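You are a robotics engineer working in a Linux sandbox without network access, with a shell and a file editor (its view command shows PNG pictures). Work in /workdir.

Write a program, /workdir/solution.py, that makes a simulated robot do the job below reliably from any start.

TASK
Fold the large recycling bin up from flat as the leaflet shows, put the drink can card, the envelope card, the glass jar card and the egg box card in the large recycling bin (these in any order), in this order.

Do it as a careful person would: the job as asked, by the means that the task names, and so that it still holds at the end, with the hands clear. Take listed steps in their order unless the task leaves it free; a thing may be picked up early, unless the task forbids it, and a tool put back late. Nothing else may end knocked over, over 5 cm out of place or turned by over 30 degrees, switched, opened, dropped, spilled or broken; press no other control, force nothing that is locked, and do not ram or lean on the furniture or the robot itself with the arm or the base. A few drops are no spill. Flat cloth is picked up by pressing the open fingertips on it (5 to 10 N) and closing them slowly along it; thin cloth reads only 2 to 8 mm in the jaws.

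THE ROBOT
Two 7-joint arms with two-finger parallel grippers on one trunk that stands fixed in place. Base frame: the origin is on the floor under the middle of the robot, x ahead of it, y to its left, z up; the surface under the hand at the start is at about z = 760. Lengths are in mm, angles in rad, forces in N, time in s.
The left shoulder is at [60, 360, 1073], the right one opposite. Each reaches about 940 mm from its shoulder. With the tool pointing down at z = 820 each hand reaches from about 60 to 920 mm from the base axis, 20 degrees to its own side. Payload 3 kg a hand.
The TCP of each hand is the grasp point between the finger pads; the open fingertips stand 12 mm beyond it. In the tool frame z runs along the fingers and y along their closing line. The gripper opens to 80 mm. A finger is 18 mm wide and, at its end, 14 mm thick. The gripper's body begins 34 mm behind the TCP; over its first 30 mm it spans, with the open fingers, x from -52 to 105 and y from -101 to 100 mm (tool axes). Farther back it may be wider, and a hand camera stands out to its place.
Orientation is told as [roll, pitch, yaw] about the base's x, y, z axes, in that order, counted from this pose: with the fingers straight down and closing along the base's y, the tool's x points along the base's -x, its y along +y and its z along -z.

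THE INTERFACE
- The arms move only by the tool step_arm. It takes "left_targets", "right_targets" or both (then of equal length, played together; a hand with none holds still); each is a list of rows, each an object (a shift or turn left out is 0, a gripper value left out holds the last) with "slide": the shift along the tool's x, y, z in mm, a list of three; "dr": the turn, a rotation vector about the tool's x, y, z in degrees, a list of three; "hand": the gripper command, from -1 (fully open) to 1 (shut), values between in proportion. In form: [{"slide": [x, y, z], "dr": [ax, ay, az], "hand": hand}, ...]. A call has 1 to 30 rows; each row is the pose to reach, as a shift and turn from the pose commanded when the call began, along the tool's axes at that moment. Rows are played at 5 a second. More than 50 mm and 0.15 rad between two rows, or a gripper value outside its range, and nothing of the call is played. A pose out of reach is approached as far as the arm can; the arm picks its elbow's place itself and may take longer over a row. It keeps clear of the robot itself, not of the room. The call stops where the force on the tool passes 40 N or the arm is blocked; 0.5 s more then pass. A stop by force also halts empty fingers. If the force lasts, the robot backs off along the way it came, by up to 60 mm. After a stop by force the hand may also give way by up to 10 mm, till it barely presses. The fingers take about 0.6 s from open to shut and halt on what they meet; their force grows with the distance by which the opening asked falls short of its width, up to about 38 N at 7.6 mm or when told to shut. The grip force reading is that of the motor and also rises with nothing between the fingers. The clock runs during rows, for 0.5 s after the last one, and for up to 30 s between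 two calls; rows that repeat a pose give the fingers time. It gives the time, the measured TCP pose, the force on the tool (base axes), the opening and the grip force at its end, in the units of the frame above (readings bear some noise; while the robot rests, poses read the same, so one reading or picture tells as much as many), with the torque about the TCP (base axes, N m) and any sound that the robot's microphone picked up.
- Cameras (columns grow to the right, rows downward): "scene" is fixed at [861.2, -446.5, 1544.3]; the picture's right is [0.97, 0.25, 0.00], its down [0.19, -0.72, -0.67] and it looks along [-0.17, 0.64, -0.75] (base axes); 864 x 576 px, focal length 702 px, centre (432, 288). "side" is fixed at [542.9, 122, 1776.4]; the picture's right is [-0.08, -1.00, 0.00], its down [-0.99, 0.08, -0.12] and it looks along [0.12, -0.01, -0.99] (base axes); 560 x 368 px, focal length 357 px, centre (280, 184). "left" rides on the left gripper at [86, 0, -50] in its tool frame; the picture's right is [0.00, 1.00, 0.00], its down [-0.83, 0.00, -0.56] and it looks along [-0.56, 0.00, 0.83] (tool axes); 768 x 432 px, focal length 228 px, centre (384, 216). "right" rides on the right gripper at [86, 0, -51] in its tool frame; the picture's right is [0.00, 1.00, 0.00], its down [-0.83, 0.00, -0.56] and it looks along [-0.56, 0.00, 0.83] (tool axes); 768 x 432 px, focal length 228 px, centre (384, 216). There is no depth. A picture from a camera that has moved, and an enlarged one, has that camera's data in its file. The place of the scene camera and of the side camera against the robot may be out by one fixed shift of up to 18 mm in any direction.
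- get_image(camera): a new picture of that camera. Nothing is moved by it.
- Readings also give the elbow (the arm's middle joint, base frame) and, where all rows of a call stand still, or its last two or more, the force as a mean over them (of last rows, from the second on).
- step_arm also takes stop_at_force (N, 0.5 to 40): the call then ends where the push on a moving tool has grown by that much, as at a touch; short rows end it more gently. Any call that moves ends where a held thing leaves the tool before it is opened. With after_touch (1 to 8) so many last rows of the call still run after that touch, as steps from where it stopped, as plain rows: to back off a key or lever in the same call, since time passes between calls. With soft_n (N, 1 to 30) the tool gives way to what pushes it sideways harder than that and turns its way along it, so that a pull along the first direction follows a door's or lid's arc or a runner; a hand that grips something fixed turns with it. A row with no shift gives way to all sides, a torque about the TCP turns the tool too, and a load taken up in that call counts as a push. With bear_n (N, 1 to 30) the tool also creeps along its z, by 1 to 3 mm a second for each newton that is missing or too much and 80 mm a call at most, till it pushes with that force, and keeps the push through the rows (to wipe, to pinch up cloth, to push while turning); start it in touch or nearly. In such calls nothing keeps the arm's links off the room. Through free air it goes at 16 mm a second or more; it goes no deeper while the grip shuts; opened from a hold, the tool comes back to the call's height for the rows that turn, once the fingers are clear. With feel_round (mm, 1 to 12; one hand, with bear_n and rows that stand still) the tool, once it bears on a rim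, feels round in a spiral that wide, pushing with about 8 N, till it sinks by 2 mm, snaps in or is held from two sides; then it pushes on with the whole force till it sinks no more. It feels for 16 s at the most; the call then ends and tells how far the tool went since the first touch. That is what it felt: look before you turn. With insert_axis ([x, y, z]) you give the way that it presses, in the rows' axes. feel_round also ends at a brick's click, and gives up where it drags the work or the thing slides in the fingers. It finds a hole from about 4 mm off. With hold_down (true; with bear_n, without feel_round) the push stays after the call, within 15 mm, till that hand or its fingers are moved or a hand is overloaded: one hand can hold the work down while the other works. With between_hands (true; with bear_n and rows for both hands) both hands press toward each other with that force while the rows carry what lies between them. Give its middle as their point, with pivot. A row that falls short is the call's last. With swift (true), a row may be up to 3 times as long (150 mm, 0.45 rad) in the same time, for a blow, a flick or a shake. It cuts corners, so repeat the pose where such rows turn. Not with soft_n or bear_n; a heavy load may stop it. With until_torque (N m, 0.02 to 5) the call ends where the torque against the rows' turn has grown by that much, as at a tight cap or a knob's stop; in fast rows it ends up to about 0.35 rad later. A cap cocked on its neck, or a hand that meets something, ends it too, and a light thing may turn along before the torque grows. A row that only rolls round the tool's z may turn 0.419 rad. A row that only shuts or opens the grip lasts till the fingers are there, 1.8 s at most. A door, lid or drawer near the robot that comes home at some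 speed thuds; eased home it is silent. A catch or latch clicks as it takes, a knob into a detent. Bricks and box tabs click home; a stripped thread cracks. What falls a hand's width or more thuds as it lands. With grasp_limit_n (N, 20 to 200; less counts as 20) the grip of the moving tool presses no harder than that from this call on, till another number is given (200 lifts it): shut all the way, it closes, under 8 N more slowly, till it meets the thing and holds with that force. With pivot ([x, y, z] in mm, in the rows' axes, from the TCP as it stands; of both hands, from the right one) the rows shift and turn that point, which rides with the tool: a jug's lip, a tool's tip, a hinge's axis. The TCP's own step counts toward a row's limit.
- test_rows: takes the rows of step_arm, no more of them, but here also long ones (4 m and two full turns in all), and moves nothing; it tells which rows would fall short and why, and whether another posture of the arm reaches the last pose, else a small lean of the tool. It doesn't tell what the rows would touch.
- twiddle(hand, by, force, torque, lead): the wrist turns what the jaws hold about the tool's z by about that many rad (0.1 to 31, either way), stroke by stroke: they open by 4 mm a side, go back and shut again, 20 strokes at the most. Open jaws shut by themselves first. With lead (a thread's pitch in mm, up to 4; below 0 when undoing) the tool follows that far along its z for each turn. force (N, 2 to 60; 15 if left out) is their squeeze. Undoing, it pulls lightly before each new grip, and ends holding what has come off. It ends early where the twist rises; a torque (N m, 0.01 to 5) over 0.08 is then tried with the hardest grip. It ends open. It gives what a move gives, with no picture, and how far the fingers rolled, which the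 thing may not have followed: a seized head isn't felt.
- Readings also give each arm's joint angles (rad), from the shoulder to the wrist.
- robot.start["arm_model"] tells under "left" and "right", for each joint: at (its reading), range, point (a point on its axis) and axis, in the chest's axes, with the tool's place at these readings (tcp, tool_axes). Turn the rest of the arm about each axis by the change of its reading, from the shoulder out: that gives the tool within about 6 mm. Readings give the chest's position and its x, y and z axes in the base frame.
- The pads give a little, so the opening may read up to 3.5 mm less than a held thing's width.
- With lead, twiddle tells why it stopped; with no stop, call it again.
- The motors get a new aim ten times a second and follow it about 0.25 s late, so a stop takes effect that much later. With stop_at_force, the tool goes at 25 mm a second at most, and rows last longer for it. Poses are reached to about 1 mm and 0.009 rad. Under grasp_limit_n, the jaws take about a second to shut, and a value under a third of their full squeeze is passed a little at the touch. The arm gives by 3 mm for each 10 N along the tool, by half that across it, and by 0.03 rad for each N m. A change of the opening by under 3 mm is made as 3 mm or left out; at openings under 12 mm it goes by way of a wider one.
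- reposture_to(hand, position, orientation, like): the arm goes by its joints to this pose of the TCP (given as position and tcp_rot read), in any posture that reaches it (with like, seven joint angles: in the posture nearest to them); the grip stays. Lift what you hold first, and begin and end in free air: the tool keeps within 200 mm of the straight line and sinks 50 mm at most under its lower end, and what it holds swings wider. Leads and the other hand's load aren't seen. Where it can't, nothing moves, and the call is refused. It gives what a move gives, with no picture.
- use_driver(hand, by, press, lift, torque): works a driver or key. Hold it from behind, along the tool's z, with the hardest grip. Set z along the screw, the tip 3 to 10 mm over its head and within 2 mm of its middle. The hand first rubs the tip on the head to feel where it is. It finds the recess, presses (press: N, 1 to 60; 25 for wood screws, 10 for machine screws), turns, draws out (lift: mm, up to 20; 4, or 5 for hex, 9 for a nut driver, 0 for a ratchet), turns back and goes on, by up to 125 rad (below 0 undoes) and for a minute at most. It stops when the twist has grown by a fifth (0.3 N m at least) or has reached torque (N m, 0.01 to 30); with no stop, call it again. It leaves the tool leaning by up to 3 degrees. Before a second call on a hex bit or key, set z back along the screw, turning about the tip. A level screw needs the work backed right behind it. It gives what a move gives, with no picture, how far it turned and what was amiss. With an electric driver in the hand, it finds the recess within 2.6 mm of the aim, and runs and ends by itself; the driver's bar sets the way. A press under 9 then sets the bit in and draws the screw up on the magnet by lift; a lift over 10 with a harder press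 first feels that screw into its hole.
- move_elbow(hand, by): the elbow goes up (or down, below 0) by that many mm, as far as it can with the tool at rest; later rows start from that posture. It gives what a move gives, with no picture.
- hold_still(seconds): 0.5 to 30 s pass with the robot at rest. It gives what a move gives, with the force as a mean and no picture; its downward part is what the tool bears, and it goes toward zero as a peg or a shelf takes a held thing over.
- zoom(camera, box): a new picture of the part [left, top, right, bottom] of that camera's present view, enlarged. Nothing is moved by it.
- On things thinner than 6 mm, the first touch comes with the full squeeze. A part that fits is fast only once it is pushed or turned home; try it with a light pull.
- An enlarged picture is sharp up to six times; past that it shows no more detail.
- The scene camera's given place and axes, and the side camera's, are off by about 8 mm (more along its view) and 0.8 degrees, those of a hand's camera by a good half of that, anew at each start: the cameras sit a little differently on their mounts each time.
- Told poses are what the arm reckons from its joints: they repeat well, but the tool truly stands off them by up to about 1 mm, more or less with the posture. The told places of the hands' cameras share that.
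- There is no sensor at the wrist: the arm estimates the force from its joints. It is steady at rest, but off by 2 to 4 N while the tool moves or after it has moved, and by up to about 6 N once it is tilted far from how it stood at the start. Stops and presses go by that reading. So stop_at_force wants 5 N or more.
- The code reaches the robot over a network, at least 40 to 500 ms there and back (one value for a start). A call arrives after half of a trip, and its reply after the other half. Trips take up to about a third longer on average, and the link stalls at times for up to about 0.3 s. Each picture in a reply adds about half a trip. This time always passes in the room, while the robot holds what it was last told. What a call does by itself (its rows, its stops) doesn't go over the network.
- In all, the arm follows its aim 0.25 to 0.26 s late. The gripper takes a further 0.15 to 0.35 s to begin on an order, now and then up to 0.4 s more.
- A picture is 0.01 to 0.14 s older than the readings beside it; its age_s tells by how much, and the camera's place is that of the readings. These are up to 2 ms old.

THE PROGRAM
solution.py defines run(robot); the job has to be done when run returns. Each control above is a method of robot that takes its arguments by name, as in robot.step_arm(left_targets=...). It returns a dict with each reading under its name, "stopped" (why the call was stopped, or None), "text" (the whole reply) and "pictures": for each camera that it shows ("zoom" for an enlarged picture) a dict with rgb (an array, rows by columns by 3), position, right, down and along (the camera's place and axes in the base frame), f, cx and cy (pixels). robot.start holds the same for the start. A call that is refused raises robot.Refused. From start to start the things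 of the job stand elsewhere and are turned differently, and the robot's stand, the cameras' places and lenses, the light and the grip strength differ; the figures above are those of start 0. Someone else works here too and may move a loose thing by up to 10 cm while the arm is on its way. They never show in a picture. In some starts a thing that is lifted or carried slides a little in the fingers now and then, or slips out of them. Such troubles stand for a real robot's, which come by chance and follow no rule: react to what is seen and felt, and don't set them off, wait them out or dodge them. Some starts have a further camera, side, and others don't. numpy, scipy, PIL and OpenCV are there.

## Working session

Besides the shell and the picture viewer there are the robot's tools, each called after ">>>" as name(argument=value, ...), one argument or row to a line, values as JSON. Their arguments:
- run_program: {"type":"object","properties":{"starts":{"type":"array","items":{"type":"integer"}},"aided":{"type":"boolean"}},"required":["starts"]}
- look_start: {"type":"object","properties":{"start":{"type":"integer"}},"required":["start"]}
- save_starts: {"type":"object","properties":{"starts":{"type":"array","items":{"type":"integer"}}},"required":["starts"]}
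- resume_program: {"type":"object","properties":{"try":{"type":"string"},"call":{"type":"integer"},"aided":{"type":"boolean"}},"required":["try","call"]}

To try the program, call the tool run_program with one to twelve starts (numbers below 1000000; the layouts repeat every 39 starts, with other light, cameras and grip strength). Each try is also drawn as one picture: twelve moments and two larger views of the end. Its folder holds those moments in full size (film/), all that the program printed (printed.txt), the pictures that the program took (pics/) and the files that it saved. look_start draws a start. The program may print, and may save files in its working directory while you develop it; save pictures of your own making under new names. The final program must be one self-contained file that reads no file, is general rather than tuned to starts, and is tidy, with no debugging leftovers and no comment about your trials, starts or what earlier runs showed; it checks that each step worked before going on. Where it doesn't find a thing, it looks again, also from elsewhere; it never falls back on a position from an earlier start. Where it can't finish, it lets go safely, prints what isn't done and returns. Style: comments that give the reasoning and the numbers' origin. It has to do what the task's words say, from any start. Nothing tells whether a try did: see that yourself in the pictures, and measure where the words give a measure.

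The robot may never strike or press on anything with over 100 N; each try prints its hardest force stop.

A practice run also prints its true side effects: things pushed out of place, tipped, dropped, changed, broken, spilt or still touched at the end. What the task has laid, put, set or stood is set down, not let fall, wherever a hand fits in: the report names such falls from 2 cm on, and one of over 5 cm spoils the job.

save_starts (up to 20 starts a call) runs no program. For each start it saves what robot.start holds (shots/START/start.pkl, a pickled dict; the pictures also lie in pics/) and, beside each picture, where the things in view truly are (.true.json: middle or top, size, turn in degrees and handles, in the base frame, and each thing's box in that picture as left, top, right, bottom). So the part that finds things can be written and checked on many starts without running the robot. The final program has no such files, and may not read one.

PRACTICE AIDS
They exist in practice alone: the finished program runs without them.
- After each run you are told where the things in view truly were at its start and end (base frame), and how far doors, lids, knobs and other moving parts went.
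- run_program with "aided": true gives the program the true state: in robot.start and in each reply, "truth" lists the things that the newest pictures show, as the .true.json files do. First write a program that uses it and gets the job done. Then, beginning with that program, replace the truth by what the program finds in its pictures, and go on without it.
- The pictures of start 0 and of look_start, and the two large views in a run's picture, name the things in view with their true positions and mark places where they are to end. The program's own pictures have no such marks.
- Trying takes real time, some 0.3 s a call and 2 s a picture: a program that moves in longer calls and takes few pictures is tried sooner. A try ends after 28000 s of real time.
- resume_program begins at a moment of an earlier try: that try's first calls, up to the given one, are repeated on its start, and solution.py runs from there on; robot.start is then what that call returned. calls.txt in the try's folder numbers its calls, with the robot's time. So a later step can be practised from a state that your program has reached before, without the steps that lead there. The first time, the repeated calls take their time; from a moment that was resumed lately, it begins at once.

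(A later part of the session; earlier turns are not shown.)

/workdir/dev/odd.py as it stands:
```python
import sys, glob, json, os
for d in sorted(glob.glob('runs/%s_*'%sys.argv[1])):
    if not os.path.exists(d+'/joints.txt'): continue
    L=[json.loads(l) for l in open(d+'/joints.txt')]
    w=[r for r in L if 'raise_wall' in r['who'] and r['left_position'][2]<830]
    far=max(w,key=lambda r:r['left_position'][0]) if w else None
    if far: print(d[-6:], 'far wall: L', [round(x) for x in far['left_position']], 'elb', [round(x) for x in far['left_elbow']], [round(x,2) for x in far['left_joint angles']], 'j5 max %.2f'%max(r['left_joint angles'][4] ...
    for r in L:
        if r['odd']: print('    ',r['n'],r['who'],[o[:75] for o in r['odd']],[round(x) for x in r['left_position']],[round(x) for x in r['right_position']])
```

>>> run_program(
  starts=[500175,500192,500193,500194,500195,500197,500200,500201],
)

```text
start 500175: the program ran to its end; ended at 562 s after 265 calls; force stops 0; side effects: none; picture: runs/103_start500175/film.png
truly, at the start (base frame, mm): large recycling bin middle [644.0, 284.0, 761.0], turned 23.0 degrees; drink can card middle [608.0, -171.0, 786.0], turned 82.0 degrees; large recycling bin top [642.0, 288.0, 762.0], turned 23.0 degrees; envelope card middle [621.0, -80.0, 786.0], turned 82.0 degrees; glass jar card middle [555.0, -140.0, 786.0], turned 82.0 degrees; egg box card middle [568.0, -49.0, 786.0], turned 82.0 degrees; glue tube card middle [562.0, -95.0, 786.0], turned 82.0 degrees; large recycling bin back wall middle [613.0, 357.0, 761.0], turned to 0.0 degrees (shut 90.0, open 0.0); large recycling bin left back ear middle [525.0, 318.0, 761.0], turned to 0.0 degrees (shut 90.0, open 0.0);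 tea bag card middle [614.0, -126.0, 786.0], turned 82.0 degrees; card holder middle [590.0, -99.0, 769.0], turned 82.0 degrees; large recycling bin left outer wall middle [548.0, 243.0, 761.0], turned to 0.0 degrees (shut 90.0, open 0.0); large recycling bin right back ear middle [702.0, 393.0, 761.0], turned to -0.0 degrees (shut 90.0, open 0.0); large recycling bin left wall top middle [519.0, 231.0, 761.0], turned to 0.0 degrees (shut 90.0, open 0.0); large recycling bin left inner wall middle [491.0, 220.0, 761.0], turned to 0.0 degrees (shut 90.0, open 0.0); sweet wrapper card middle [627.0, -34.0, 786.0], turned 82.0 degrees
truly, at the end (base frame, mm): 
truly, parts that move: large recycling bin back wall turns from 90 (shut) to 0 (open) degrees: 0 at the start, 0 to 151.1 on the way, 90.4 at the end; large recycling bin left back ear turns from 90 (shut) to 0 (open) degrees: 0 at the start, -22.8 to 172.1 on the way, 89.4 at the end; large recycling bin left outer wall turns from 90 (shut) to 0 (open) degrees: 0 at the start, -0.1 to 90.5 on the way, 89.5 at the end; large recycling bin right back ear turns from 90 (shut) to 0 (open) degrees: -0 at the start, -22.8 to 172.1 on the way, 89.4 at the end; large recycling bin left wall top turns from 90 (shut) to 0 (open) degrees: 0 at the start, -1 to 103.3 on the way, 92.7 at the end; large recycling bin left inner wall turns from 90 (shut) to 0 (open) degrees: 0 at the start, 0 to 94 on the way, 86.5 at the end; large recycling bin right outer wall turns from 90 (shut) to 0 (open) degrees: 0 at the start, 0 to 90.4 on the way, 89.5 at the end; large recycling bin front wall turns from 90 (shut) to 0 (open) degrees: 0 at the start, 0 to 153.9 on the way, 89.9 at the end

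start 500192: the program ran to its end; ended at 466 s after 235 calls; force stops 0; side effects: none; picture: runs/103_start500192/film.png
truly, at the start (base frame, mm): large recycling bin middle [634.0, 206.0, 761.0], turned 89.0 degrees; drink can card middle [639.0, -148.0, 786.0], turned -113.0 degrees; large recycling bin top [630.0, 207.0, 762.0], turned 89.0 degrees; envelope card middle [603.0, -233.0, 786.0], turned -113.0 degrees; glass jar card middle [681.0, -191.0, 786.0], turned -113.0 degrees; egg box card middle [645.0, -276.0, 786.0], turned -113.0 degrees; sweet wrapper card middle [585.0, -275.0, 786.0], turned -113.0 degrees; glue tube card middle [663.0, -233.0, 786.0], turned -113.0 degrees; large recycling bin back wall middle [554.0, 208.0, 761.0], turned to -0.0 degrees (shut 90.0, open 0.0); large recycling bin right back ear middle [558.0, 304.0, 761.0], turned to -0.0 degrees (shut 90.0, open 0.0); tea bag card middle [621.0, -190.0, 786.0], turned -113.0 degrees; card holder middle [637.0, -222.0, 769.0], turned -113.0 degrees; large recycling bin right outer wall middle [637.0, 311.0, 761.0], turned to 0.0 degrees (shut 90.0, open 0.0); large recycling bin right wall top middle [637.0, 342.0, 761.0], turned to -0.0 degrees (shut 90.0, open 0.0); large recycling bin left back ear middle [554.0, 113.0, 761.0], turned to 0.0 degrees (shut 90.0, open 0.0); large recycling bin right inner wall middle [638.0, 372.0, 761.0], turned to -0.0 degrees (shut 90.0, open 0.0)
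truly, at the end (base frame, mm): 
truly, parts that move: large recycling bin back wall turns from 90 (shut) to 0 (open) degrees: -0 at the start, -0 to 155.5 on the way, 90.1 at the end; large recycling bin right back ear turns from 90 (shut) to 0 (open) degrees: -0 at the start, -35.6 to 172.1 on the way, 89.4 at the end; large recycling bin right outer wall turns from 90 (shut) to 0 (open) degrees: 0 at the start, 0 to 90.4 on the way, 89.5 at the end; large recycling bin right wall top turns from 90 (shut) to 0 (open) degrees: -0 at the start, -0 to 103.3 on the way, 90.4 at the end; large recycling bin left back ear turns from 90 (shut) to 0 (open) degrees: 0 at the start, -35.5 to 172.1 on the way, 89.4 at the end; large recycling bin right inner wall turns from 90 (shut) to 0 (open) degrees: -0 at the start, -0 to 106.8 on the way, 88.9 at the end; large recycling bin left outer wall turns from 90 (shut) to 0 (open) degrees: 0 at the start, -0.4 to 90.4 on the way, 89.5 at the end; large recycling bin front wall turns from 90 (shut) to 0 (open) degrees: -0 at the start, -0 to 155 on the way, 90 at the end

start 500193: the program ran to its end; ended at 449 s after 233 calls; force stops 0; side effects: none; picture: runs/103_start500193/film.png
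truly, at the start (base frame, mm): large recycling bin middle [730.0, 256.0, 761.0], turned -86.0 degrees; drink can card middle [698.0, -217.0, 786.0], turned -36.0 degrees; large recycling bin top [734.0, 256.0, 762.0], turned -86.0 degrees; envelope card middle [772.0, -270.0, 786.0], turned -36.0 degrees; glass jar card middle [749.0, -185.0, 786.0], turned -36.0 degrees; egg box card middle [824.0, -238.0, 786.0], turned -36.0 degrees; large recycling bin right front ear middle [659.0, 156.0, 761.0], turned to -0.0 degrees (shut 90.0, open 0.0); tea bag card middle [735.0, -243.0, 786.0], turned -36.0 degrees; large recycling bin front wall middle [651.0, 251.0, 761.0], turned to -0.0 degrees (shut 90.0, open 0.0); glue tube card middle [786.0, -211.0, 786.0], turned -36.0 degrees; card holder middle [770.0, -234.0, 769.0], turned -36.0 degrees; sweet wrapper card middle [810.0, -297.0, 786.0], turned -36.0 degrees; large recycling bin right outer wall middle [737.0, 152.0, 761.0], turned to 0.0 degrees (shut 90.0, open 0.0); large recycling bin right wall top middle [739.0, 121.0, 761.0], turned to -0.0 degrees (shut 90.0, open 0.0); large recycling bin right inner wall middle [741.0, 91.0, 761.0], turned to -0.0 degrees (shut 90.0, open 0.0); large recycling bin left front ear middle [646.0, 346.0, 761.0], turned to -0.0 degrees (shut 90.0, open 0.0)
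truly, at the end (base frame, mm): large recycling bin middle [645.0, 119.0, 761.0], turned 90.0 degrees; drink can card middle [661.0, 147.0, 763.0], turned 1.0 degrees; large recycling bin top [641.0, 119.0, 762.0], turned 90.0 degrees; envelope card middle [663.0, 92.0, 763.0], turned 1.0 degrees; glass jar card middle [625.0, 146.0, 763.0], turned 1.0 degrees; egg box card middle [626.0, 91.0, 763.0], turned 1.0 degrees
truly, parts that move: large recycling bin right front ear turns from 90 (shut) to 0 (open) degrees: -0 at the start, -27.5 to 172 on the way, 89.4 at the end; large recycling bin front wall turns from 90 (shut) to 0 (open) degrees: -0 at the start, -0 to 153.5 on the way, 90.4 at the end; large recycling bin right outer wall turns from 90 (shut) to 0 (open) degrees: 0 at the start, -0.1 to 90.4 on the way, 89.5 at the end; large recycling bin right wall top turns from 90 (shut) to 0 (open) degrees: -0 at the start, -1 to 103.6 on the way, 91.2 at the end; large recycling bin right inner wall turns from 90 (shut) to 0 (open) degrees: -0 at the start, -0 to 94.1 on the way, 88.1 at the end; large recycling bin left front ear turns from 90 (shut) to 0 (open) degrees: -0 at the start, -27.5 to 172 on the way, 89.4 at the end; large recycling bin left outer wall turns from 90 (shut) to 0 (open) degrees: 0 at the start, 0 to 90.4 on the way, 89.5 at the end; large recycling bin right back ear turns from 90 (shut) to 0 (open) degrees: -0 at the start, -27.5 to 172 on the way, 89.4 at the end

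start 500194: the program ran to its end; ended at 468 s after 243 calls; force stops 0; side effects: none; picture: runs/103_start500194/film.png
truly, at the start (base frame, mm): large recycling bin middle [722.0, 226.0, 761.0], turned -86.0 degrees; drink can card middle [750.0, 8.0, 786.0], turned -156.0 degrees; large recycling bin top [726.0, 226.0, 762.0], turned -86.0 degrees; envelope card middle [666.0, -29.0, 786.0], turned -156.0 degrees; glass jar card middle [752.0, -52.0, 786.0], turned -156.0 degrees; egg box card middle [667.0, -89.0, 786.0], turned -156.0 degrees; sweet wrapper card middle [624.0, -47.0, 786.0], turned -156.0 degrees; glue tube card middle [709.0, -71.0, 786.0], turned -156.0 degrees; card holder middle [698.0, -45.0, 769.0], turned -156.0 degrees; tea bag card middle [708.0, -10.0, 786.0], turned -156.0 degrees; large recycling bin left front ear middle [637.0, 315.0, 761.0], turned to -0.0 degrees (shut 90.0, open 0.0); large recycling bin front wall middle [643.0, 219.0, 761.0], turned to -0.0 degrees (shut 90.0, open 0.0); large recycling bin right front ear middle [652.0, 124.0, 761.0], turned to -0.0 degrees (shut 90.0, open 0.0); large recycling bin right inner wall middle [735.0, 61.0, 761.0], turned to -0.0 degrees (shut 90.0, open 0.0); large recycling bin left outer wall middle [714.0, 330.0, 761.0], turned to 0.0 degrees (shut 90.0, open 0.0); large recycling bin left wall top middle [712.0, 360.0, 761.0], turned to -0.0 degrees (shut 90.0, open 0.0)
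truly, at the end (base frame, mm): 
truly, parts that move: large recycling bin left front ear turns from 90 (shut) to 0 (open) degrees: -0 at the start, -27.5 to 172.1 on the way, 89.4 at the end; large recycling bin front wall turns from 90 (shut) to 0 (open) degrees: -0 at the start, -0 to 153.5 on the way, 89.7 at the end; large recycling bin right front ear turns from 90 (shut) to 0 (open) degrees: -0 at the start, -27.5 to 172.1 on the way, 89.4 at the end; large recycling bin right inner wall turns from 90 (shut) to 0 (open) degrees: -0 at the start, -0.1 to 104.1 on the way, 86.2 at the end; large recycling bin left outer wall turns from 90 (shut) to 0 (open) degrees: 0 at the start, 0 to 90.4 on the way, 89.5 at the end; large recycling bin left wall top turns from 90 (shut) to 0 (open) degrees: -0 at the start, -0 to 102.1 on the way, 91.1 at the end; large recycling bin left inner wall turns from 90 (shut) to 0 (open) degrees: -0 at the start, -0 to 91.7 on the way, 88.2 at the end; large recycling bin right outer wall turns from 90 (shut) to 0 (open) degrees: -0 at the start, -0.1 to 90.4 on the way, 89.5 at the end

start 500195: the program ran to its end; ended at 479 s after 269 calls; force stops 0; side effects: none; picture: runs/103_start500195/film.png
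truly, at the start (base frame, mm): large recycling bin middle [670.0, 137.0, 761.0], turned -148.0 degrees; drink can card middle [539.0, -198.0, 786.0], turned -13.0 degrees; large recycling bin top [672.0, 133.0, 762.0], turned -148.0 degrees; envelope card middle [629.0, -220.0, 786.0], turned -13.0 degrees; glass jar card middle [575.0, -149.0, 786.0], turned -13.0 degrees; egg box card middle [664.0, -170.0, 786.0], turned -13.0 degrees; tea bag card middle [584.0, -209.0, 786.0], turned -13.0 degrees; sweet wrapper card middle [674.0, -230.0, 786.0], turned -13.0 degrees; large recycling bin front wall middle [628.0, 204.0, 761.0], turned to 0.1 degrees (shut 90.0, open 0.0); card holder middle [613.0, -187.0, 769.0], turned -13.0 degrees; glue tube card middle [619.0, -160.0, 786.0], turned -13.0 degrees; large recycling bin right front ear middle [548.0, 151.0, 761.0], turned to 0.2 degrees (shut 90.0, open 0.0); large recycling bin left front ear middle [709.0, 253.0, 762.0], turned to -0.0 degrees (shut 90.0, open 0.0); large recycling bin right outer wall middle [582.0, 81.0, 761.0], turned to 0.7 degrees (shut 90.0, open 0.0); large recycling bin right wall top middle [556.0, 64.0, 761.0], turned to -0.1 degrees (shut 90.0, open 0.0); large recycling bin left outer wall middle [758.0, 192.0, 762.0], turned to 0.7 degrees (shut 90.0, open 0.0)
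truly, at the end (base frame, mm): 
truly, parts that move: large recycling bin front wall turns from 90 (shut) to 0 (open) degrees: 0.1 at the start, 0.1 to 153.9 on the way, 90.3 at the end; large recycling bin right front ear turns from 90 (shut) to 0 (open) degrees: 0.2 at the start, -28.2 to 172.1 on the way, 89.4 at the end; large recycling bin left front ear turns from 90 (shut) to 0 (open) degrees: -0 at the start, -28.2 to 172.1 on the way, 89.4 at the end; large recycling bin right outer wall turns from 90 (shut) to 0 (open) degrees: 0.7 at the start, -0.1 to 90.4 on the way, 89.5 at the end; large recycling bin right wall top turns from 90 (shut) to 0 (open) degrees: -0.1 at the start, -0.9 to 103.4 on the way, 90.8 at the end; large recycling bin left outer wall turns from 90 (shut) to 0 (open) degrees: 0.7 at the start, -0.1 to 90.4 on the way, 89.5 at the end; large recycling bin right inner wall turns from 90 (shut) to 0 (open) degrees: -0.1 at the start, -0.1 to 97.4 on the way, 88.5 at the end; large recycling bin right back ear turns from 90 (shut) to 0 (open) degrees: 0.2 at the start, -29 to 172.1 on the way, 89.4 at the end

start 500197: the program ran to its end; ended at 555 s after 263 calls; force stops 0; side effects: none; picture: runs/103_start500197/film.png
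truly, at the start (base frame, mm): large recycling bin middle [747.0, 343.0, 762.0], turned -46.0 degrees; drink can card middle [672.0, -23.0, 786.0], turned -88.0 degrees; large recycling bin top [750.0, 346.0, 763.0], turned -46.0 degrees; envelope card middle [675.0, -115.0, 786.0], turned -88.0 degrees; glass jar card middle [729.0, -44.0, 786.0], turned -88.0 degrees; egg box card middle [732.0, -136.0, 786.0], turned -88.0 degrees; large recycling bin left front ear middle [625.0, 358.0, 761.0], turned to 0.1 degrees (shut 90.0, open 0.0); large recycling bin front wall middle [689.0, 288.0, 762.0], turned to 0.0 degrees (shut 90.0, open 0.0); large recycling bin left outer wall middle [675.0, 418.0, 762.0], turned to -0.0 degrees (shut 90.0, open 0.0); large recycling bin left wall top middle [654.0, 441.0, 762.0], turned to 0.0 degrees (shut 90.0, open 0.0); large recycling bin left inner wall middle [633.0, 462.0, 762.0], turned to 0.0 degrees (shut 90.0, open 0.0); large recycling bin right front ear middle [757.0, 220.0, 762.0], turned to -0.0 degrees (shut 90.0, open 0.0); large recycling bin left back ear middle [737.0, 466.0, 763.0], turned to -0.0 degrees (shut 90.0, open 0.0); large recycling bin right outer wall middle [819.0, 267.0, 763.0], turned to -0.1 degrees (shut 90.0, open 0.0); large recycling bin back wall middle [805.0, 398.0, 763.0], turned to 0.0 degrees (shut 90.0, open 0.0); large recycling bin right wall top middle [840.0, 245.0, 763.0], turned to -0.0 degrees (shut 90.0, open 0.0)
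truly, at the end (base frame, mm): 
truly, parts that move: large recycling bin left front ear turns from 90 (shut) to 0 (open) degrees: 0.1 at the start, -31.8 to 172.1 on the way, 89.4 at the end; large recycling bin front wall turns from 90 (shut) to 0 (open) degrees: 0 at the start, 0 to 154.6 on the way, 90.1 at the end; large recycling bin left outer wall turns from 90 (shut) to 0 (open) degrees: -0 at the start, -0 to 90.5 on the way, 89.5 at the end; large recycling bin left wall top turns from 90 (shut) to 0 (open) degrees: 0 at the start, 0 to 103.6 on the way, 93.5 at the end; large recycling bin left inner wall turns from 90 (shut) to 0 (open) degrees: 0 at the start, 0 to 104.6 on the way, 85.7 at the end; large recycling bin right front ear turns from 90 (shut) to 0 (open) degrees: -0 at the start, -31.7 to 172.1 on the way, 89.4 at the end; large recycling bin left back ear turns from 90 (shut) to 0 (open) degrees: -0 at the start, -28.1 to 172.1 on the way, 89.4 at the end; large recycling bin right outer wall turns from 90 (shut) to 0 (open) degrees: -0.1 at the start, -0.1 to 90.4 on the way, 89.5 at the end

start 500200: the program ran to its end; ended at 551 s after 281 calls; force stops 0; side effects: none; picture: runs/103_start500200/film.png
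truly, at the start (base frame, mm): large recycling bin middle [599.0, 113.0, 763.0], turned -43.0 degrees; drink can card middle [507.0, -195.0, 786.0], turned 8.0 degrees; large recycling bin top [602.0, 116.0, 764.0], turned -43.0 degrees; envelope card middle [598.0, -181.0, 786.0], turned 8.0 degrees; glass jar card middle [521.0, -136.0, 786.0], turned 8.0 degrees; egg box card middle [612.0, -123.0, 786.0], turned 8.0 degrees; large recycling bin left back ear middle [582.0, 235.0, 762.0], turned to -0.0 degrees (shut 90.0, open 0.0); tea bag card middle [552.0, -188.0, 786.0], turned 8.0 degrees; large recycling bin back wall middle [653.0, 171.0, 763.0], turned to 0.0 degrees (shut 90.0, open 0.0); large recycling bin left outer wall middle [522.0, 184.0, 762.0], turned to 0.2 degrees (shut 90.0, open 0.0); large recycling bin left wall top middle [500.0, 205.0, 762.0], turned to 0.1 degrees (shut 90.0, open 0.0); glue tube card middle [567.0, -129.0, 786.0], turned 8.0 degrees; large recycling bin left inner wall middle [477.0, 225.0, 761.0], turned to 0.0 degrees (shut 90.0, open 0.0); card holder middle [571.0, -157.0, 769.0], turned 8.0 degrees; sweet wrapper card middle [643.0, -175.0, 786.0], turned 8.0 degrees; large recycling bin left front ear middle [476.0, 121.0, 761.0], turned to 0.3 degrees (shut 90.0, open 0.0)
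truly, at the end (base frame, mm): 
truly, parts that move: large recycling bin left back ear turns from 90 (shut) to 0 (open) degrees: -0 at the start, -27.5 to 172.1 on the way, 89.4 at the end; large recycling bin back wall turns from 90 (shut) to 0 (open) degrees: 0 at the start, 0 to 153.6 on the way, 90.1 at the end; large recycling bin left outer wall turns from 90 (shut) to 0 (open) degrees: 0.2 at the start, 0 to 90.4 on the way, 89.5 at the end; large recycling bin left wall top turns from 90 (shut) to 0 (open) degrees: 0.1 at the start, -0.1 to 103.5 on the way, 90.8 at the end; large recycling bin left inner wall turns from 90 (shut) to 0 (open) degrees: 0 at the start, 0 to 101 on the way, 88.5 at the end; large recycling bin left front ear turns from 90 (shut) to 0 (open) degrees: 0.3 at the start, -29.1 to 172.1 on the way, 89.4 at the end; large recycling bin right back ear turns from 90 (shut) to 0 (open) degrees: 0 at the start, -27.5 to 172 on the way, 89.4 at the end; large recycling bin front wall turns from 90 (shut) to 0 (open) degrees: 0 at the start, 0 to 154.1 on the way, 90.2 at the end

start 500201: the program ran to its end; ended at 476 s after 246 calls; force stops 0; side effects: none; picture: runs/103_start500201/film.png
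truly, at the start (base frame, mm): large recycling bin middle [651.0, 183.0, 761.0], turned 110.0 degrees; drink can card middle [564.0, -163.0, 786.0], turned -89.0 degrees; large recycling bin top [647.0, 181.0, 762.0], turned 110.0 degrees; envelope card middle [566.0, -255.0, 786.0], turned -89.0 degrees; glass jar card middle [621.0, -185.0, 786.0], turned -89.0 degrees; egg box card middle [622.0, -277.0, 786.0], turned -89.0 degrees; tea bag card middle [565.0, -209.0, 786.0], turned -89.0 degrees; sweet wrapper card middle [567.0, -301.0, 786.0], turned -89.0 degrees; glue tube card middle [622.0, -231.0, 786.0], turned -89.0 degrees; card holder middle [594.0, -232.0, 769.0], turned -89.0 degrees; large recycling bin back wall middle [576.0, 155.0, 761.0], turned to -0.0 degrees (shut 90.0, open 0.0); large recycling bin right outer wall middle [615.0, 281.0, 761.0], turned to -0.0 degrees (shut 90.0, open 0.0); large recycling bin right back ear middle [545.0, 246.0, 761.0], turned to 0.0 degrees (shut 90.0, open 0.0); large recycling bin front wall middle [726.0, 210.0, 761.0], turned to 0.0 degrees (shut 90.0, open 0.0); large recycling bin right wall top middle [605.0, 310.0, 761.0], turned to 0.0 degrees (shut 90.0, open 0.0); large recycling bin left outer wall middle [687.0, 85.0, 761.0], turned to 0.0 degrees (shut 90.0, open 0.0)
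truly, at the end (base frame, mm): large recycling bin middle [565.0, 192.0, 761.0], turned -90.0 degrees; drink can card middle [583.0, 220.0, 763.0], turned 0.0 degrees; large recycling bin top [569.0, 192.0, 762.0], turned -90.0 degrees; envelope card middle [584.0, 164.0, 763.0], turned 0.0 degrees; glass jar card middle [546.0, 219.0, 763.0], turned 0.0 degrees; egg box card middle [545.0, 165.0, 763.0], turned 0.0 degrees; sweet wrapper card middle [567.0, -301.0, 786.0], turned -89.0 degrees; large recycling bin left wall top middle [565.0, 266.0, 818.0], turned to 92.5 degrees (shut 90.0, open 0.0); large recycling bin left front ear middle [537.0, 266.0, 788.0], turned to 89.4 degrees (shut 90.0, open 0.0); large recycling bin left outer wall middle [565.0, 269.0, 790.0], turned to 89.5 degrees (shut 90.0, open 0.0); large recycling bin left inner wall middle [565.0, 263.0, 790.0], turned to 86.8 degrees (shut 90.0, open 0.0); large recycling bin left back ear middle [594.0, 266.0, 788.0], turned to 89.4 degrees (shut 90.0, open 0.0); large recycling bin front wall middle [514.0, 192.0, 790.0], turned to 89.9 degrees (shut 90.0, open 0.0); tea bag card middle [565.0, -209.0, 786.0], turned -89.0 degrees
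truly, parts that move: large recycling bin back wall turns from 90 (shut) to 0 (open) degrees: -0 at the start, -0 to 154.5 on the way, 90.3 at the end; large recycling bin right outer wall turns from 90 (shut) to 0 (open) degrees: -0 at the start, -0 to 90.4 on the way, 89.5 at the end; large recycling bin right back ear turns from 90 (shut) to 0 (open) degrees: 0 at the start, -31.4 to 172.1 on the way, 89.4 at the end; large recycling bin front wall turns from 90 (shut) to 0 (open) degrees: 0 at the start, 0 to 154.3 on the way, 89.9 at the end; large recycling bin right wall top turns from 90 (shut) to 0 (open) degrees: 0 at the start, 0 to 103.3 on the way, 91.5 at the end; large recycling bin left outer wall turns from 90 (shut) to 0 (open) degrees: 0 at the start, -0.1 to 90.4 on the way, 89.5 at the end; large recycling bin right inner wall turns from 90 (shut) to 0 (open) degrees: 0 at the start, 0 to 100.3 on the way, 87.8 at the end; large recycling bin right front ear turns from 90 (shut) to 0 (open) degrees: -0 at the start, -29.9 to 172.1 on the way, 89.4 at the end
```

```bash
cd /workdir && cp dev/final_elbow.py solution.py && md5sum solution.py dev/final_elbow.py && wc solution.py && python3 dev/sheet.py 103; for f in runs/103_*/printed.txt; do echo "== $f"; head -c 600 $f; done; python3 dev/odd.py 103 | head -60
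```

```text
5628216a243f9c4561fee39e4b970981  solution.py
5628216a243f9c4561fee39e4b970981  dev/final_elbow.py
 1439  8337 64258 solution.py
{'position': [537.2, 251.8, 965.6], 'right': [-0.0051, -1.0, 0.0006], 'down': [-0.826, 0.0045, 0.5637], 'along': [-0.5637, 0.0024, -0.826], 'f': 228.3, 'cx': 384.0, 'cy': 216.0, 'age_s': 0.024}
== runs/103_start500175/printed.txt
== runs/103_start500192/printed.txt
== runs/103_start500193/printed.txt
== runs/103_start500194/printed.txt
== runs/103_start500195/printed.txt
== runs/103_start500197/printed.txt
== runs/103_start500200/printed.txt
== runs/103_start500201/printed.txt
500175 far wall: L [647, 241, 778] elb [322, 429, 1255] [-0.43, 0.76, 0.62, 1.98, -0.78, 0.6, -0.95] j5 max -0.73 j7 -2.55..1.04
500192 far wall: L [650, 197, 777] elb [307, 290, 1275] [0.28, 0.65, -0.01, 1.98, 0.0, 0.48, -1.3] j5 max 0.00 j7 -2.38..0.71
500193 far wall: L [802, 242, 777] elb [376, 382, 1152] [-0.2, 1.1, 0.52, 1.25, -0.6, 0.91, -1.07] j5 max -0.59 j7 -2.48..1.06
500194 far wall: L [754, 307, 776] elb [354, 430, 1198] [-0.38, 0.95, 0.54, 1.56, -0.64, 0.78, -1.07] j5 max -0.61 j7 -2.53..0.98
500195 far wall: L [689, 168, 773] elb [351, 383, 1220] [-0.24, 0.89, 0.58, 1.74, -0.73, 0.71, -0.87] j5 max -0.65 j7 -2.31..1.19
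500197 far wall: L [759, 254, 776] elb [361, 406, 1190] [-0.29, 0.98, 0.54, 1.51, -0.64, 0.8, -1.06] j5 max -0.61 j7 -2.55..1.00
500200 far wall: L [648, 242, 776] elb [307, 310, 1280] [0.2, 0.63, -0.0, 2.02, -0.01, 0.46, -1.32] j5 max -0.01 j7 -2.64..0.61
500201 far wall: L [691, 186, 773] elb [349, 391, 1222] [-0.26, 0.88, 0.58, 1.75, -0.72, 0.7, -0.87] j5 max -0.66 j7 -2.37..1.18
```

View /workdir/dev/sheet_103.png

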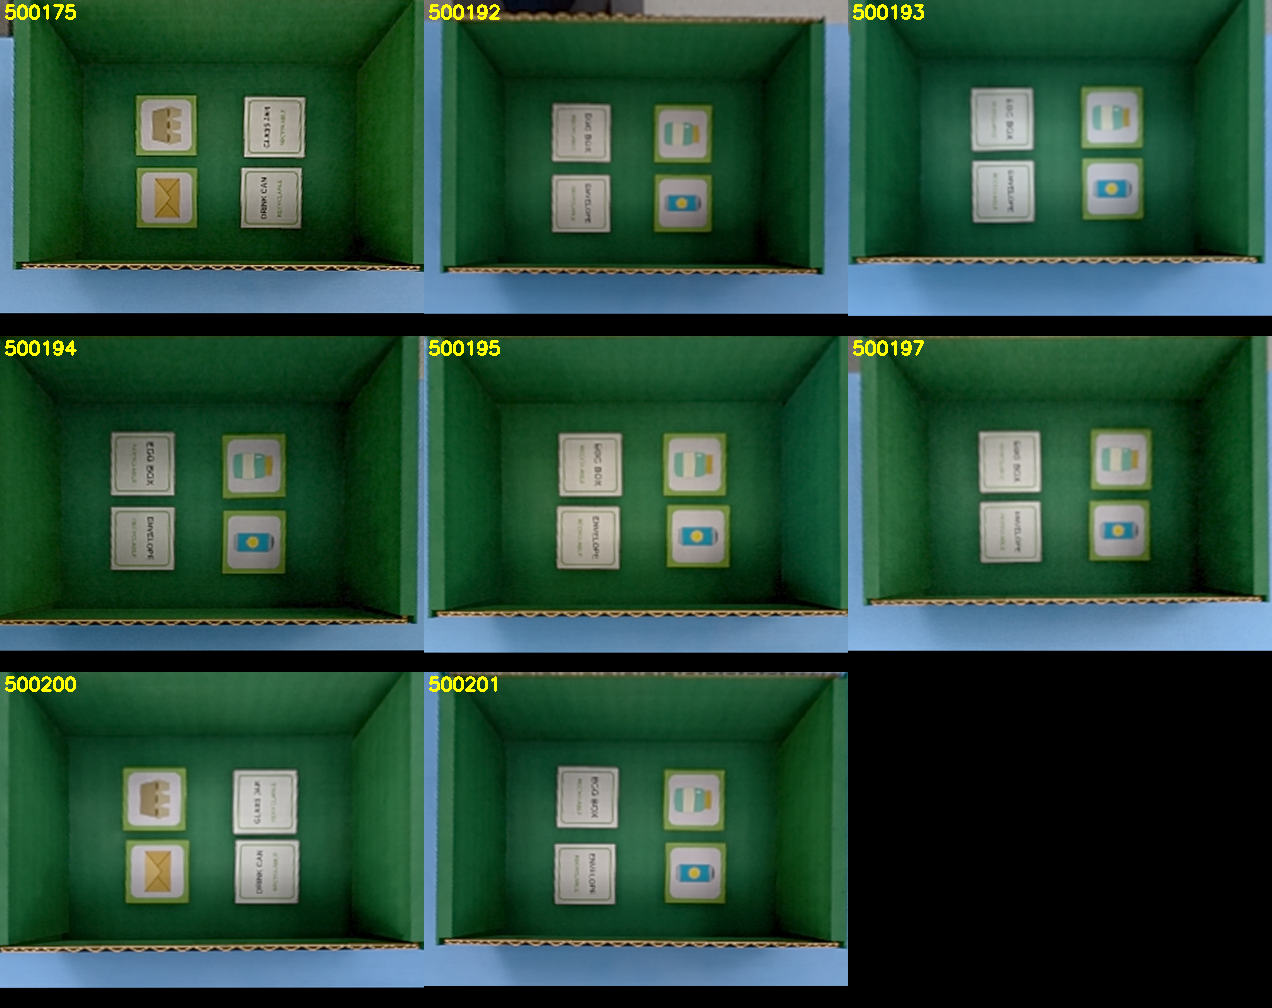

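```bash
cd /workdir && sed -n 1,330p solution.py
```

```text
"""Fold the large recycling bin up from its flat blank, then put the four named cards in it.

As on the leaflet, the long walls go up first. At each end their ears are then turned in, and the
end flap is rolled over the ears till its tab clicks into the floor. Everything is found with the
hands' cameras, by fitting the outline of a model, and every step is checked by eye, grip or ear.

Lengths are in mm, angles in degrees, forces in N. The bin's frame has u along the floor (the
end at +u is the one being folded), v across it (+v faces the robot) and z up from the table.
Sizes of things were measured in rectified pictures, those of the robot are from its description.
"""
import contextlib
import functools
import math

import cv2
import numpy as np
from scipy.optimize import least_squares
from scipy.spatial.transform import Rotation

TABLE = 760.0
UP = np.array([0.0, 0.0, 1.0])
AHEAD = np.array([1.0, 0.0, 0.0])
LEFT = np.array([0.0, 1.0, 0.0])

# The gripper.
TIP = 12.0                      # the fingertips stand this far beyond the TCP
FINGER = 14.0                   # a finger's thickness at its end
OPEN = 80.0

# The blank: its thickness, and the distances of its creases and edges from its middle.
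SHEET = 2.0
WALL_HINGE, WALL_EDGE = 51.0, 107.4                             # long walls, along v
EAR_HINGE = 73.4                                                # their ears, along u
END_HINGE, TOP_HINGE, INNER_HINGE, END_EDGE = 75.8, 132.7, 137.5, 192.8   # end flaps, along u


class Trouble(Exception):
    """A step has failed for good."""


class Halted(Trouble):
    """A move has ended early: by a force, at the arm's reach, or as its load slipped out."""


def attempts(count, failure):
    """Loop so many times; a loop that isn't left by then has failed."""
    yield from range(count)
    raise Trouble(failure)


# ---------------------------------------------------------------------------------- geometry

def cos(angle):
    return math.cos(math.radians(angle))


def sin(angle):
    return math.sin(math.radians(angle))


def ramp(x, start, end):
    """0 up to start, 1 from end on, linear in between."""
    return min(1.0, max(0.0, (x - start) / (end - start)))


def steps(start, end, most):
    """Even steps of at most `most` that leave start and arrive at end."""
    return np.linspace(start, end, max(1, math.ceil(abs(end - start) / most)) + 1)[1:]


def wrap(angle, period=360.0):
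    return (angle + period / 2) % period - period / 2


def turned(axis, angle):
    """The matrix of a turn about an axis."""
    axis = np.asarray(axis, float)
    return Rotation.from_rotvec(axis / np.linalg.norm(axis) * math.radians(angle)).as_matrix()


def pointing_down(camera_side, lean_toward=None, lean=0.0):
    """Tool axes: fingers down, the camera on the given side, the hand's top leaning if asked."""
    axes = np.column_stack([camera_side, np.cross(-UP, camera_side), -UP])
    return turned(np.cross(UP, lean_toward), lean) @ axes if lean else axes


class Frame:
    """A place on the table with its axes u and v."""

    def __init__(self, x, y, yaw):
        self.origin = np.array([x, y, TABLE])
        self.axes = turned(UP, yaw)
        self.u, self.v = self.axes[:, 0], self.axes[:, 1]

    def at(self, u, v, z=0.0):
        return self.origin + self.axes @ np.array([u, v, z], float)

    def grid(self, us, vs, zs):
        """All points with these coordinates; one of the three is a single number."""
        points = np.stack(np.meshgrid(us, vs, zs, indexing="ij"), -1)
        return self.origin + np.squeeze(points) @ self.axes.T

    def local(self, point):
        return (point - self.origin) @ self.axes


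# ------------------------------------------------------------------------------------ vision
# Colours are told by ratios, which shade and exposure leave alone. Red/green and blue/green are
# about 0.55 and 0.68 on the bin, 0.66 and 1.38 on the table, 1.25 and 0.68 on the wooden holder;
# the cameras' colour casts move them by up to 0.1.

AGREES = 0.55       # a model in the right place matches 0.7 of its outline or more
CORNERS = np.array([(1, 1), (-1, 1), (-1, -1), (1, -1)])


def is_green(rgb):
    red, green, blue = np.moveaxis(rgb, -1, 0)
    return (red < 0.8 * green) & (blue < 0.92 * green) & (green > 12)


def is_blue(rgb):
    red, green, blue = np.moveaxis(rgb, -1, 0)
    return (red < 0.88 * green) & (blue > 1.15 * green) & (blue > 40)


def is_wood(rgb):
    red, green, blue = np.moveaxis(rgb, -1, 0)
    return (red > 0.98 * green) & (red < 1.6 * green) & (blue < 0.9 * red) & (red > 20)


class View:
    """A picture with its camera. `mount` is that camera's own error: a shift, then a turn."""

    def __init__(self, picture, mount):
        self.rgb = cv2.GaussianBlur(np.asarray(picture["rgb"], np.float32), (0, 0), 0.6)
        self.position = np.array(picture["position"], float)
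        self.axes = np.array([picture["right"], picture["down"], picture["along"]], float)
        self.focal = picture["f"]
        self.centre = np.array([picture["cx"], picture["cy"]]) - 0.5
        self.mount = mount

    def project(self, points):
        local = (points - self.position) @ self.axes.T - self.mount[:3]
        local = local @ Rotation.from_rotvec(self.mount[3:], degrees=True).as_matrix()
        return self.centre + self.focal * local[..., :2] / np.maximum(local[..., 2:], 10.0)

    def cast(self, points):
        """Where the camera's rays through these points meet the table."""
        rays = points - self.position
        return self.position + rays * (TABLE - self.position[2]) / rays[..., 2:]

    def sample(self, pixels, image=None):
        """The picture (or an image of its size) at a 2-d array of pixels; zero outside it."""
        pixels = pixels.astype(np.float32)
        image = self.rgb if image is None else image
        return cv2.remap(image, pixels[..., 0], pixels[..., 1], cv2.INTER_LINEAR)

    def colours(self, points):
        """The picture at a 2-d array of points in the room."""
        return self.sample(self.project(points))


def table_grid(xs, ys, height=0.0):
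    """Points over the table, with x down the rows and y along them."""
    return np.stack(np.broadcast_arrays(xs[:, None], ys[None, :], TABLE + height), -1)


class Thing:
    """A thing of convex plates and one colour, followed by its outline in the pictures.

    `state` holds its place (x, y, yaw) and the angles of its hinges, if it has any.
    """
    name = thickness = colour = half_size = None

    def __init__(self):
        self.state = {"x": 0.0, "y": 0.0, "yaw": 0.0}

    @property
    def place(self):
        return np.array([self.state[key] for key in ("x", "y", "yaw")])

    @property
    def frame(self):
        return Frame(*self.place)

    def distance(self, points):
        """How near to its footprint the nearest of these points is; below zero inside it."""
        return (np.abs(self.frame.local(points)[:, :2]) - self.half_size).max(1).min()

    def loose_hinges(self):
        """The hinges that give a little at every touch, and so are measured every time."""
        return []

    def plates(self):
        """For each plate, its corners on the lower and on the upper face, as (2, corners, 3)."""
        raise NotImplementedError

    def slab(self, outline):
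        return np.array([[(u, v, z) for u, v in outline] for z in (0.0, self.thickness)])

    def silhouette(self, view):
        mask = np.zeros(view.rgb.shape[:2], np.float32)
        for plate in self.plates():
            corners = np.round(view.project(plate.reshape(-1, 3)) * 16).astype(np.int32)
            cv2.fillConvexPoly(mask, cv2.convexHull(corners), 1.0, shift=4)
        return mask

    def outline(self, view):
        """Points, 3 mm apart, of the plates' edges that lie on the silhouette in this view.

        Gives their weights over all plates' corners (so that they move with the state) and their
        outward normals in the picture.
        """
        plates = self.plates()
        total = sum(plate.size // 3 for plate in plates)
        weights, normals, first = [], [], 0
        for plate in plates:
            count, pixels = plate.shape[1], view.project(plate)
            for i in range(count):
                j = (i + 1) % count
                along = (pixels[:, j] - pixels[:, i]).sum(0)
                normal = np.array([along[1], -along[0]]) / (np.linalg.norm(along) + 1e-9)
                if normal @ (pixels[:, [i, j]].mean((0, 1)) - pixels.mean((0, 1))) < 0:
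                    normal = -normal
                face = first + count * np.argmax(pixels[:, [i, j]].sum(1) @ normal)
                length = np.linalg.norm(plate[0, j] - plate[0, i])
                for share in np.arange(2.5, length - 2.0, 3.0) / length:
                    weights.append(np.zeros(total))
                    weights[-1][[face + i, face + j]] = 1 - share, share
                    normals.append(normal)
            first += 2 * count
        weights, normals = np.array(weights), np.array(normals)
        pixels = view.project(weights @ self.corners())
        beyond = pixels[:, None] + normals[:, None] * np.array([2.0, 4.0])[:, None]
        keep = view.sample(beyond, self.silhouette(view)).max(1) < 0.5
        keep &= ((pixels > 4) & (pixels < np.array(view.rgb.shape[1::-1]) - 5)).all(1)
        return weights[keep], normals[keep]

    def corners(self):
        return np.vstack([plate.reshape(-1, 3) for plate in self.plates()])

    def edge_offsets(self, view, pixels, normals, reach):
        """How far along each normal the thing's colour ends (pixels); nan where it doesn't."""
        offsets = np.arange(-reach - 2.5, reach + 2.6, 0.5)
        strips = view.sample(pixels[:, None] + normals[:, None] * offsets[:, None])
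        own = self.colour(strips)
        tint = strips[own].sum(0) + 1
        tint /= np.linalg.norm(tint)
        change = strips[:, 6:-2] - strips[:, 2:-6]      # mere shading of its own colour counts for little
        contrast = np.linalg.norm(change - 0.75 * (change @ tint)[..., None] * tint, axis=-1)
        score = contrast * (own[:, :-8] & ~own[:, 8:]) / (1 + (offsets[4:-4] / reach) ** 2)
        best = np.clip(score.argmax(1), 1, score.shape[1] - 2)
        before, peak, after = (contrast[np.arange(len(best)), best + k] for k in (-1, 0, 1))
        vertex = np.clip((after - before) / np.maximum(2 * (2 * peak - before - after), 1e-3), -1, 1)
        return np.where(score.max(1) > 4, offsets[4:-4][best] + 0.5 * vertex, np.nan)

    def agreement(self, view):
        """The share of the outline that the picture bears out."""
        weights, normals = self.outline(view)
        if len(weights) < 6:
            return 0.0
        pixels = view.project(weights @ self.corners())
        return float(np.mean(np.abs(self.edge_offsets(view, pixels, normals, 3)) < 1.6))

    def fit(self, views, hinges=(), mounts=(), reaches=(12, 6, 3, 2)):
        """Move the thing, the named hinges and the given mounts till the outlines agree.

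        Edges are sought within ever smaller reaches (pixels). Gives the worst view's agreement.
        """
        keys = ["x", "y", "yaw", *hinges]
        start = np.concatenate([[self.state[key] for key in keys], *mounts])
        # Weak pulls keep what the pictures don't show in place; mounts are off by 4 mm and 0.5 deg.
        rest = np.concatenate([start[:len(keys)], np.zeros(6 * len(mounts))])
        spread = np.array([10.0] * len(keys) + ([4.0] * 3 + [0.5] * 3) * len(mounts))

        def take(values):
            self.state.update(zip(keys, map(float, values)))
            for i, mount in enumerate(mounts):
                mount[:] = values[len(keys) + 6 * i:][:6]

        def misfit(values):
            take(values)
            corners = self.corners()
            misses = [((view.project(weights @ corners) - found) * normals).sum(1)
                      for view, weights, normals, found in edges]
            # Far misses are other things' edges, so they count for little more than near ones.
            capped = [reach / 4 * np.arctan(4 * miss / reach) for miss in misses]
            return np.concatenate([(values - rest) / spread] + capped)

        for reach in reaches:
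            edges = []
            for view in views:
                weights, normals = self.outline(view)
                if len(weights):
                    pixels = view.project(weights @ self.corners())
                    offsets = self.edge_offsets(view, pixels, normals, reach)
                    found, ok = pixels + normals * offsets[:, None], ~np.isnan(offsets)
                    edges.append((view, weights[ok], normals[ok], found[ok]))
            start = least_squares(misfit, start, x_scale=spread, max_nfev=12).x
            take(start)
        return min(self.agreement(view) for view in views)

    def search(self, view, xs, ys, yaws):
        """Put the thing where its colour best fills its shape and ends at the rim (score 0 to 1).

        The picture and the shape are both cast on the table along the camera's rays.
        """
        cell, half = xs[1] - xs[0], 70
        shown = self.colour(view.colours(table_grid(xs, ys))).astype(np.float32)
        best, middle = -1.0, self.frame.origin
        for yaw in yaws:
            self.state["yaw"] = yaw
            inside = np.zeros((2 * half + 1,) * 2, np.uint8)
            for plate in self.plates():
                cells = (view.cast(plate.reshape(-1, 3)) - middle)[:, 1::-1] / cell + half
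                cv2.fillConvexPoly(inside, cv2.convexHull(np.round(cells).astype(np.int32)), 1)
            rim = cv2.dilate(inside, np.ones((9, 9), np.uint8)) - inside
            kernel = (inside / inside.sum() - rim / rim.sum()).astype(np.float32)
            score = cv2.filter2D(shown, -1, kernel, borderType=cv2.BORDER_CONSTANT)
            row, column = np.unravel_index(score.argmax(), score.shape)
            if score[row, column] > best:
                best = float(score[row, column])
                place = dict(x=float(xs[row]), y=float(ys[column]), yaw=float(yaw))
        self.state.update(place)
        return best

    def scan(self, view, hinge, angles):
        """Set a hinge to the angle at which the thing covers most of its colour and least else."""
        gain = 2 * self.colour(view.rgb).astype(np.float32) - 1
```

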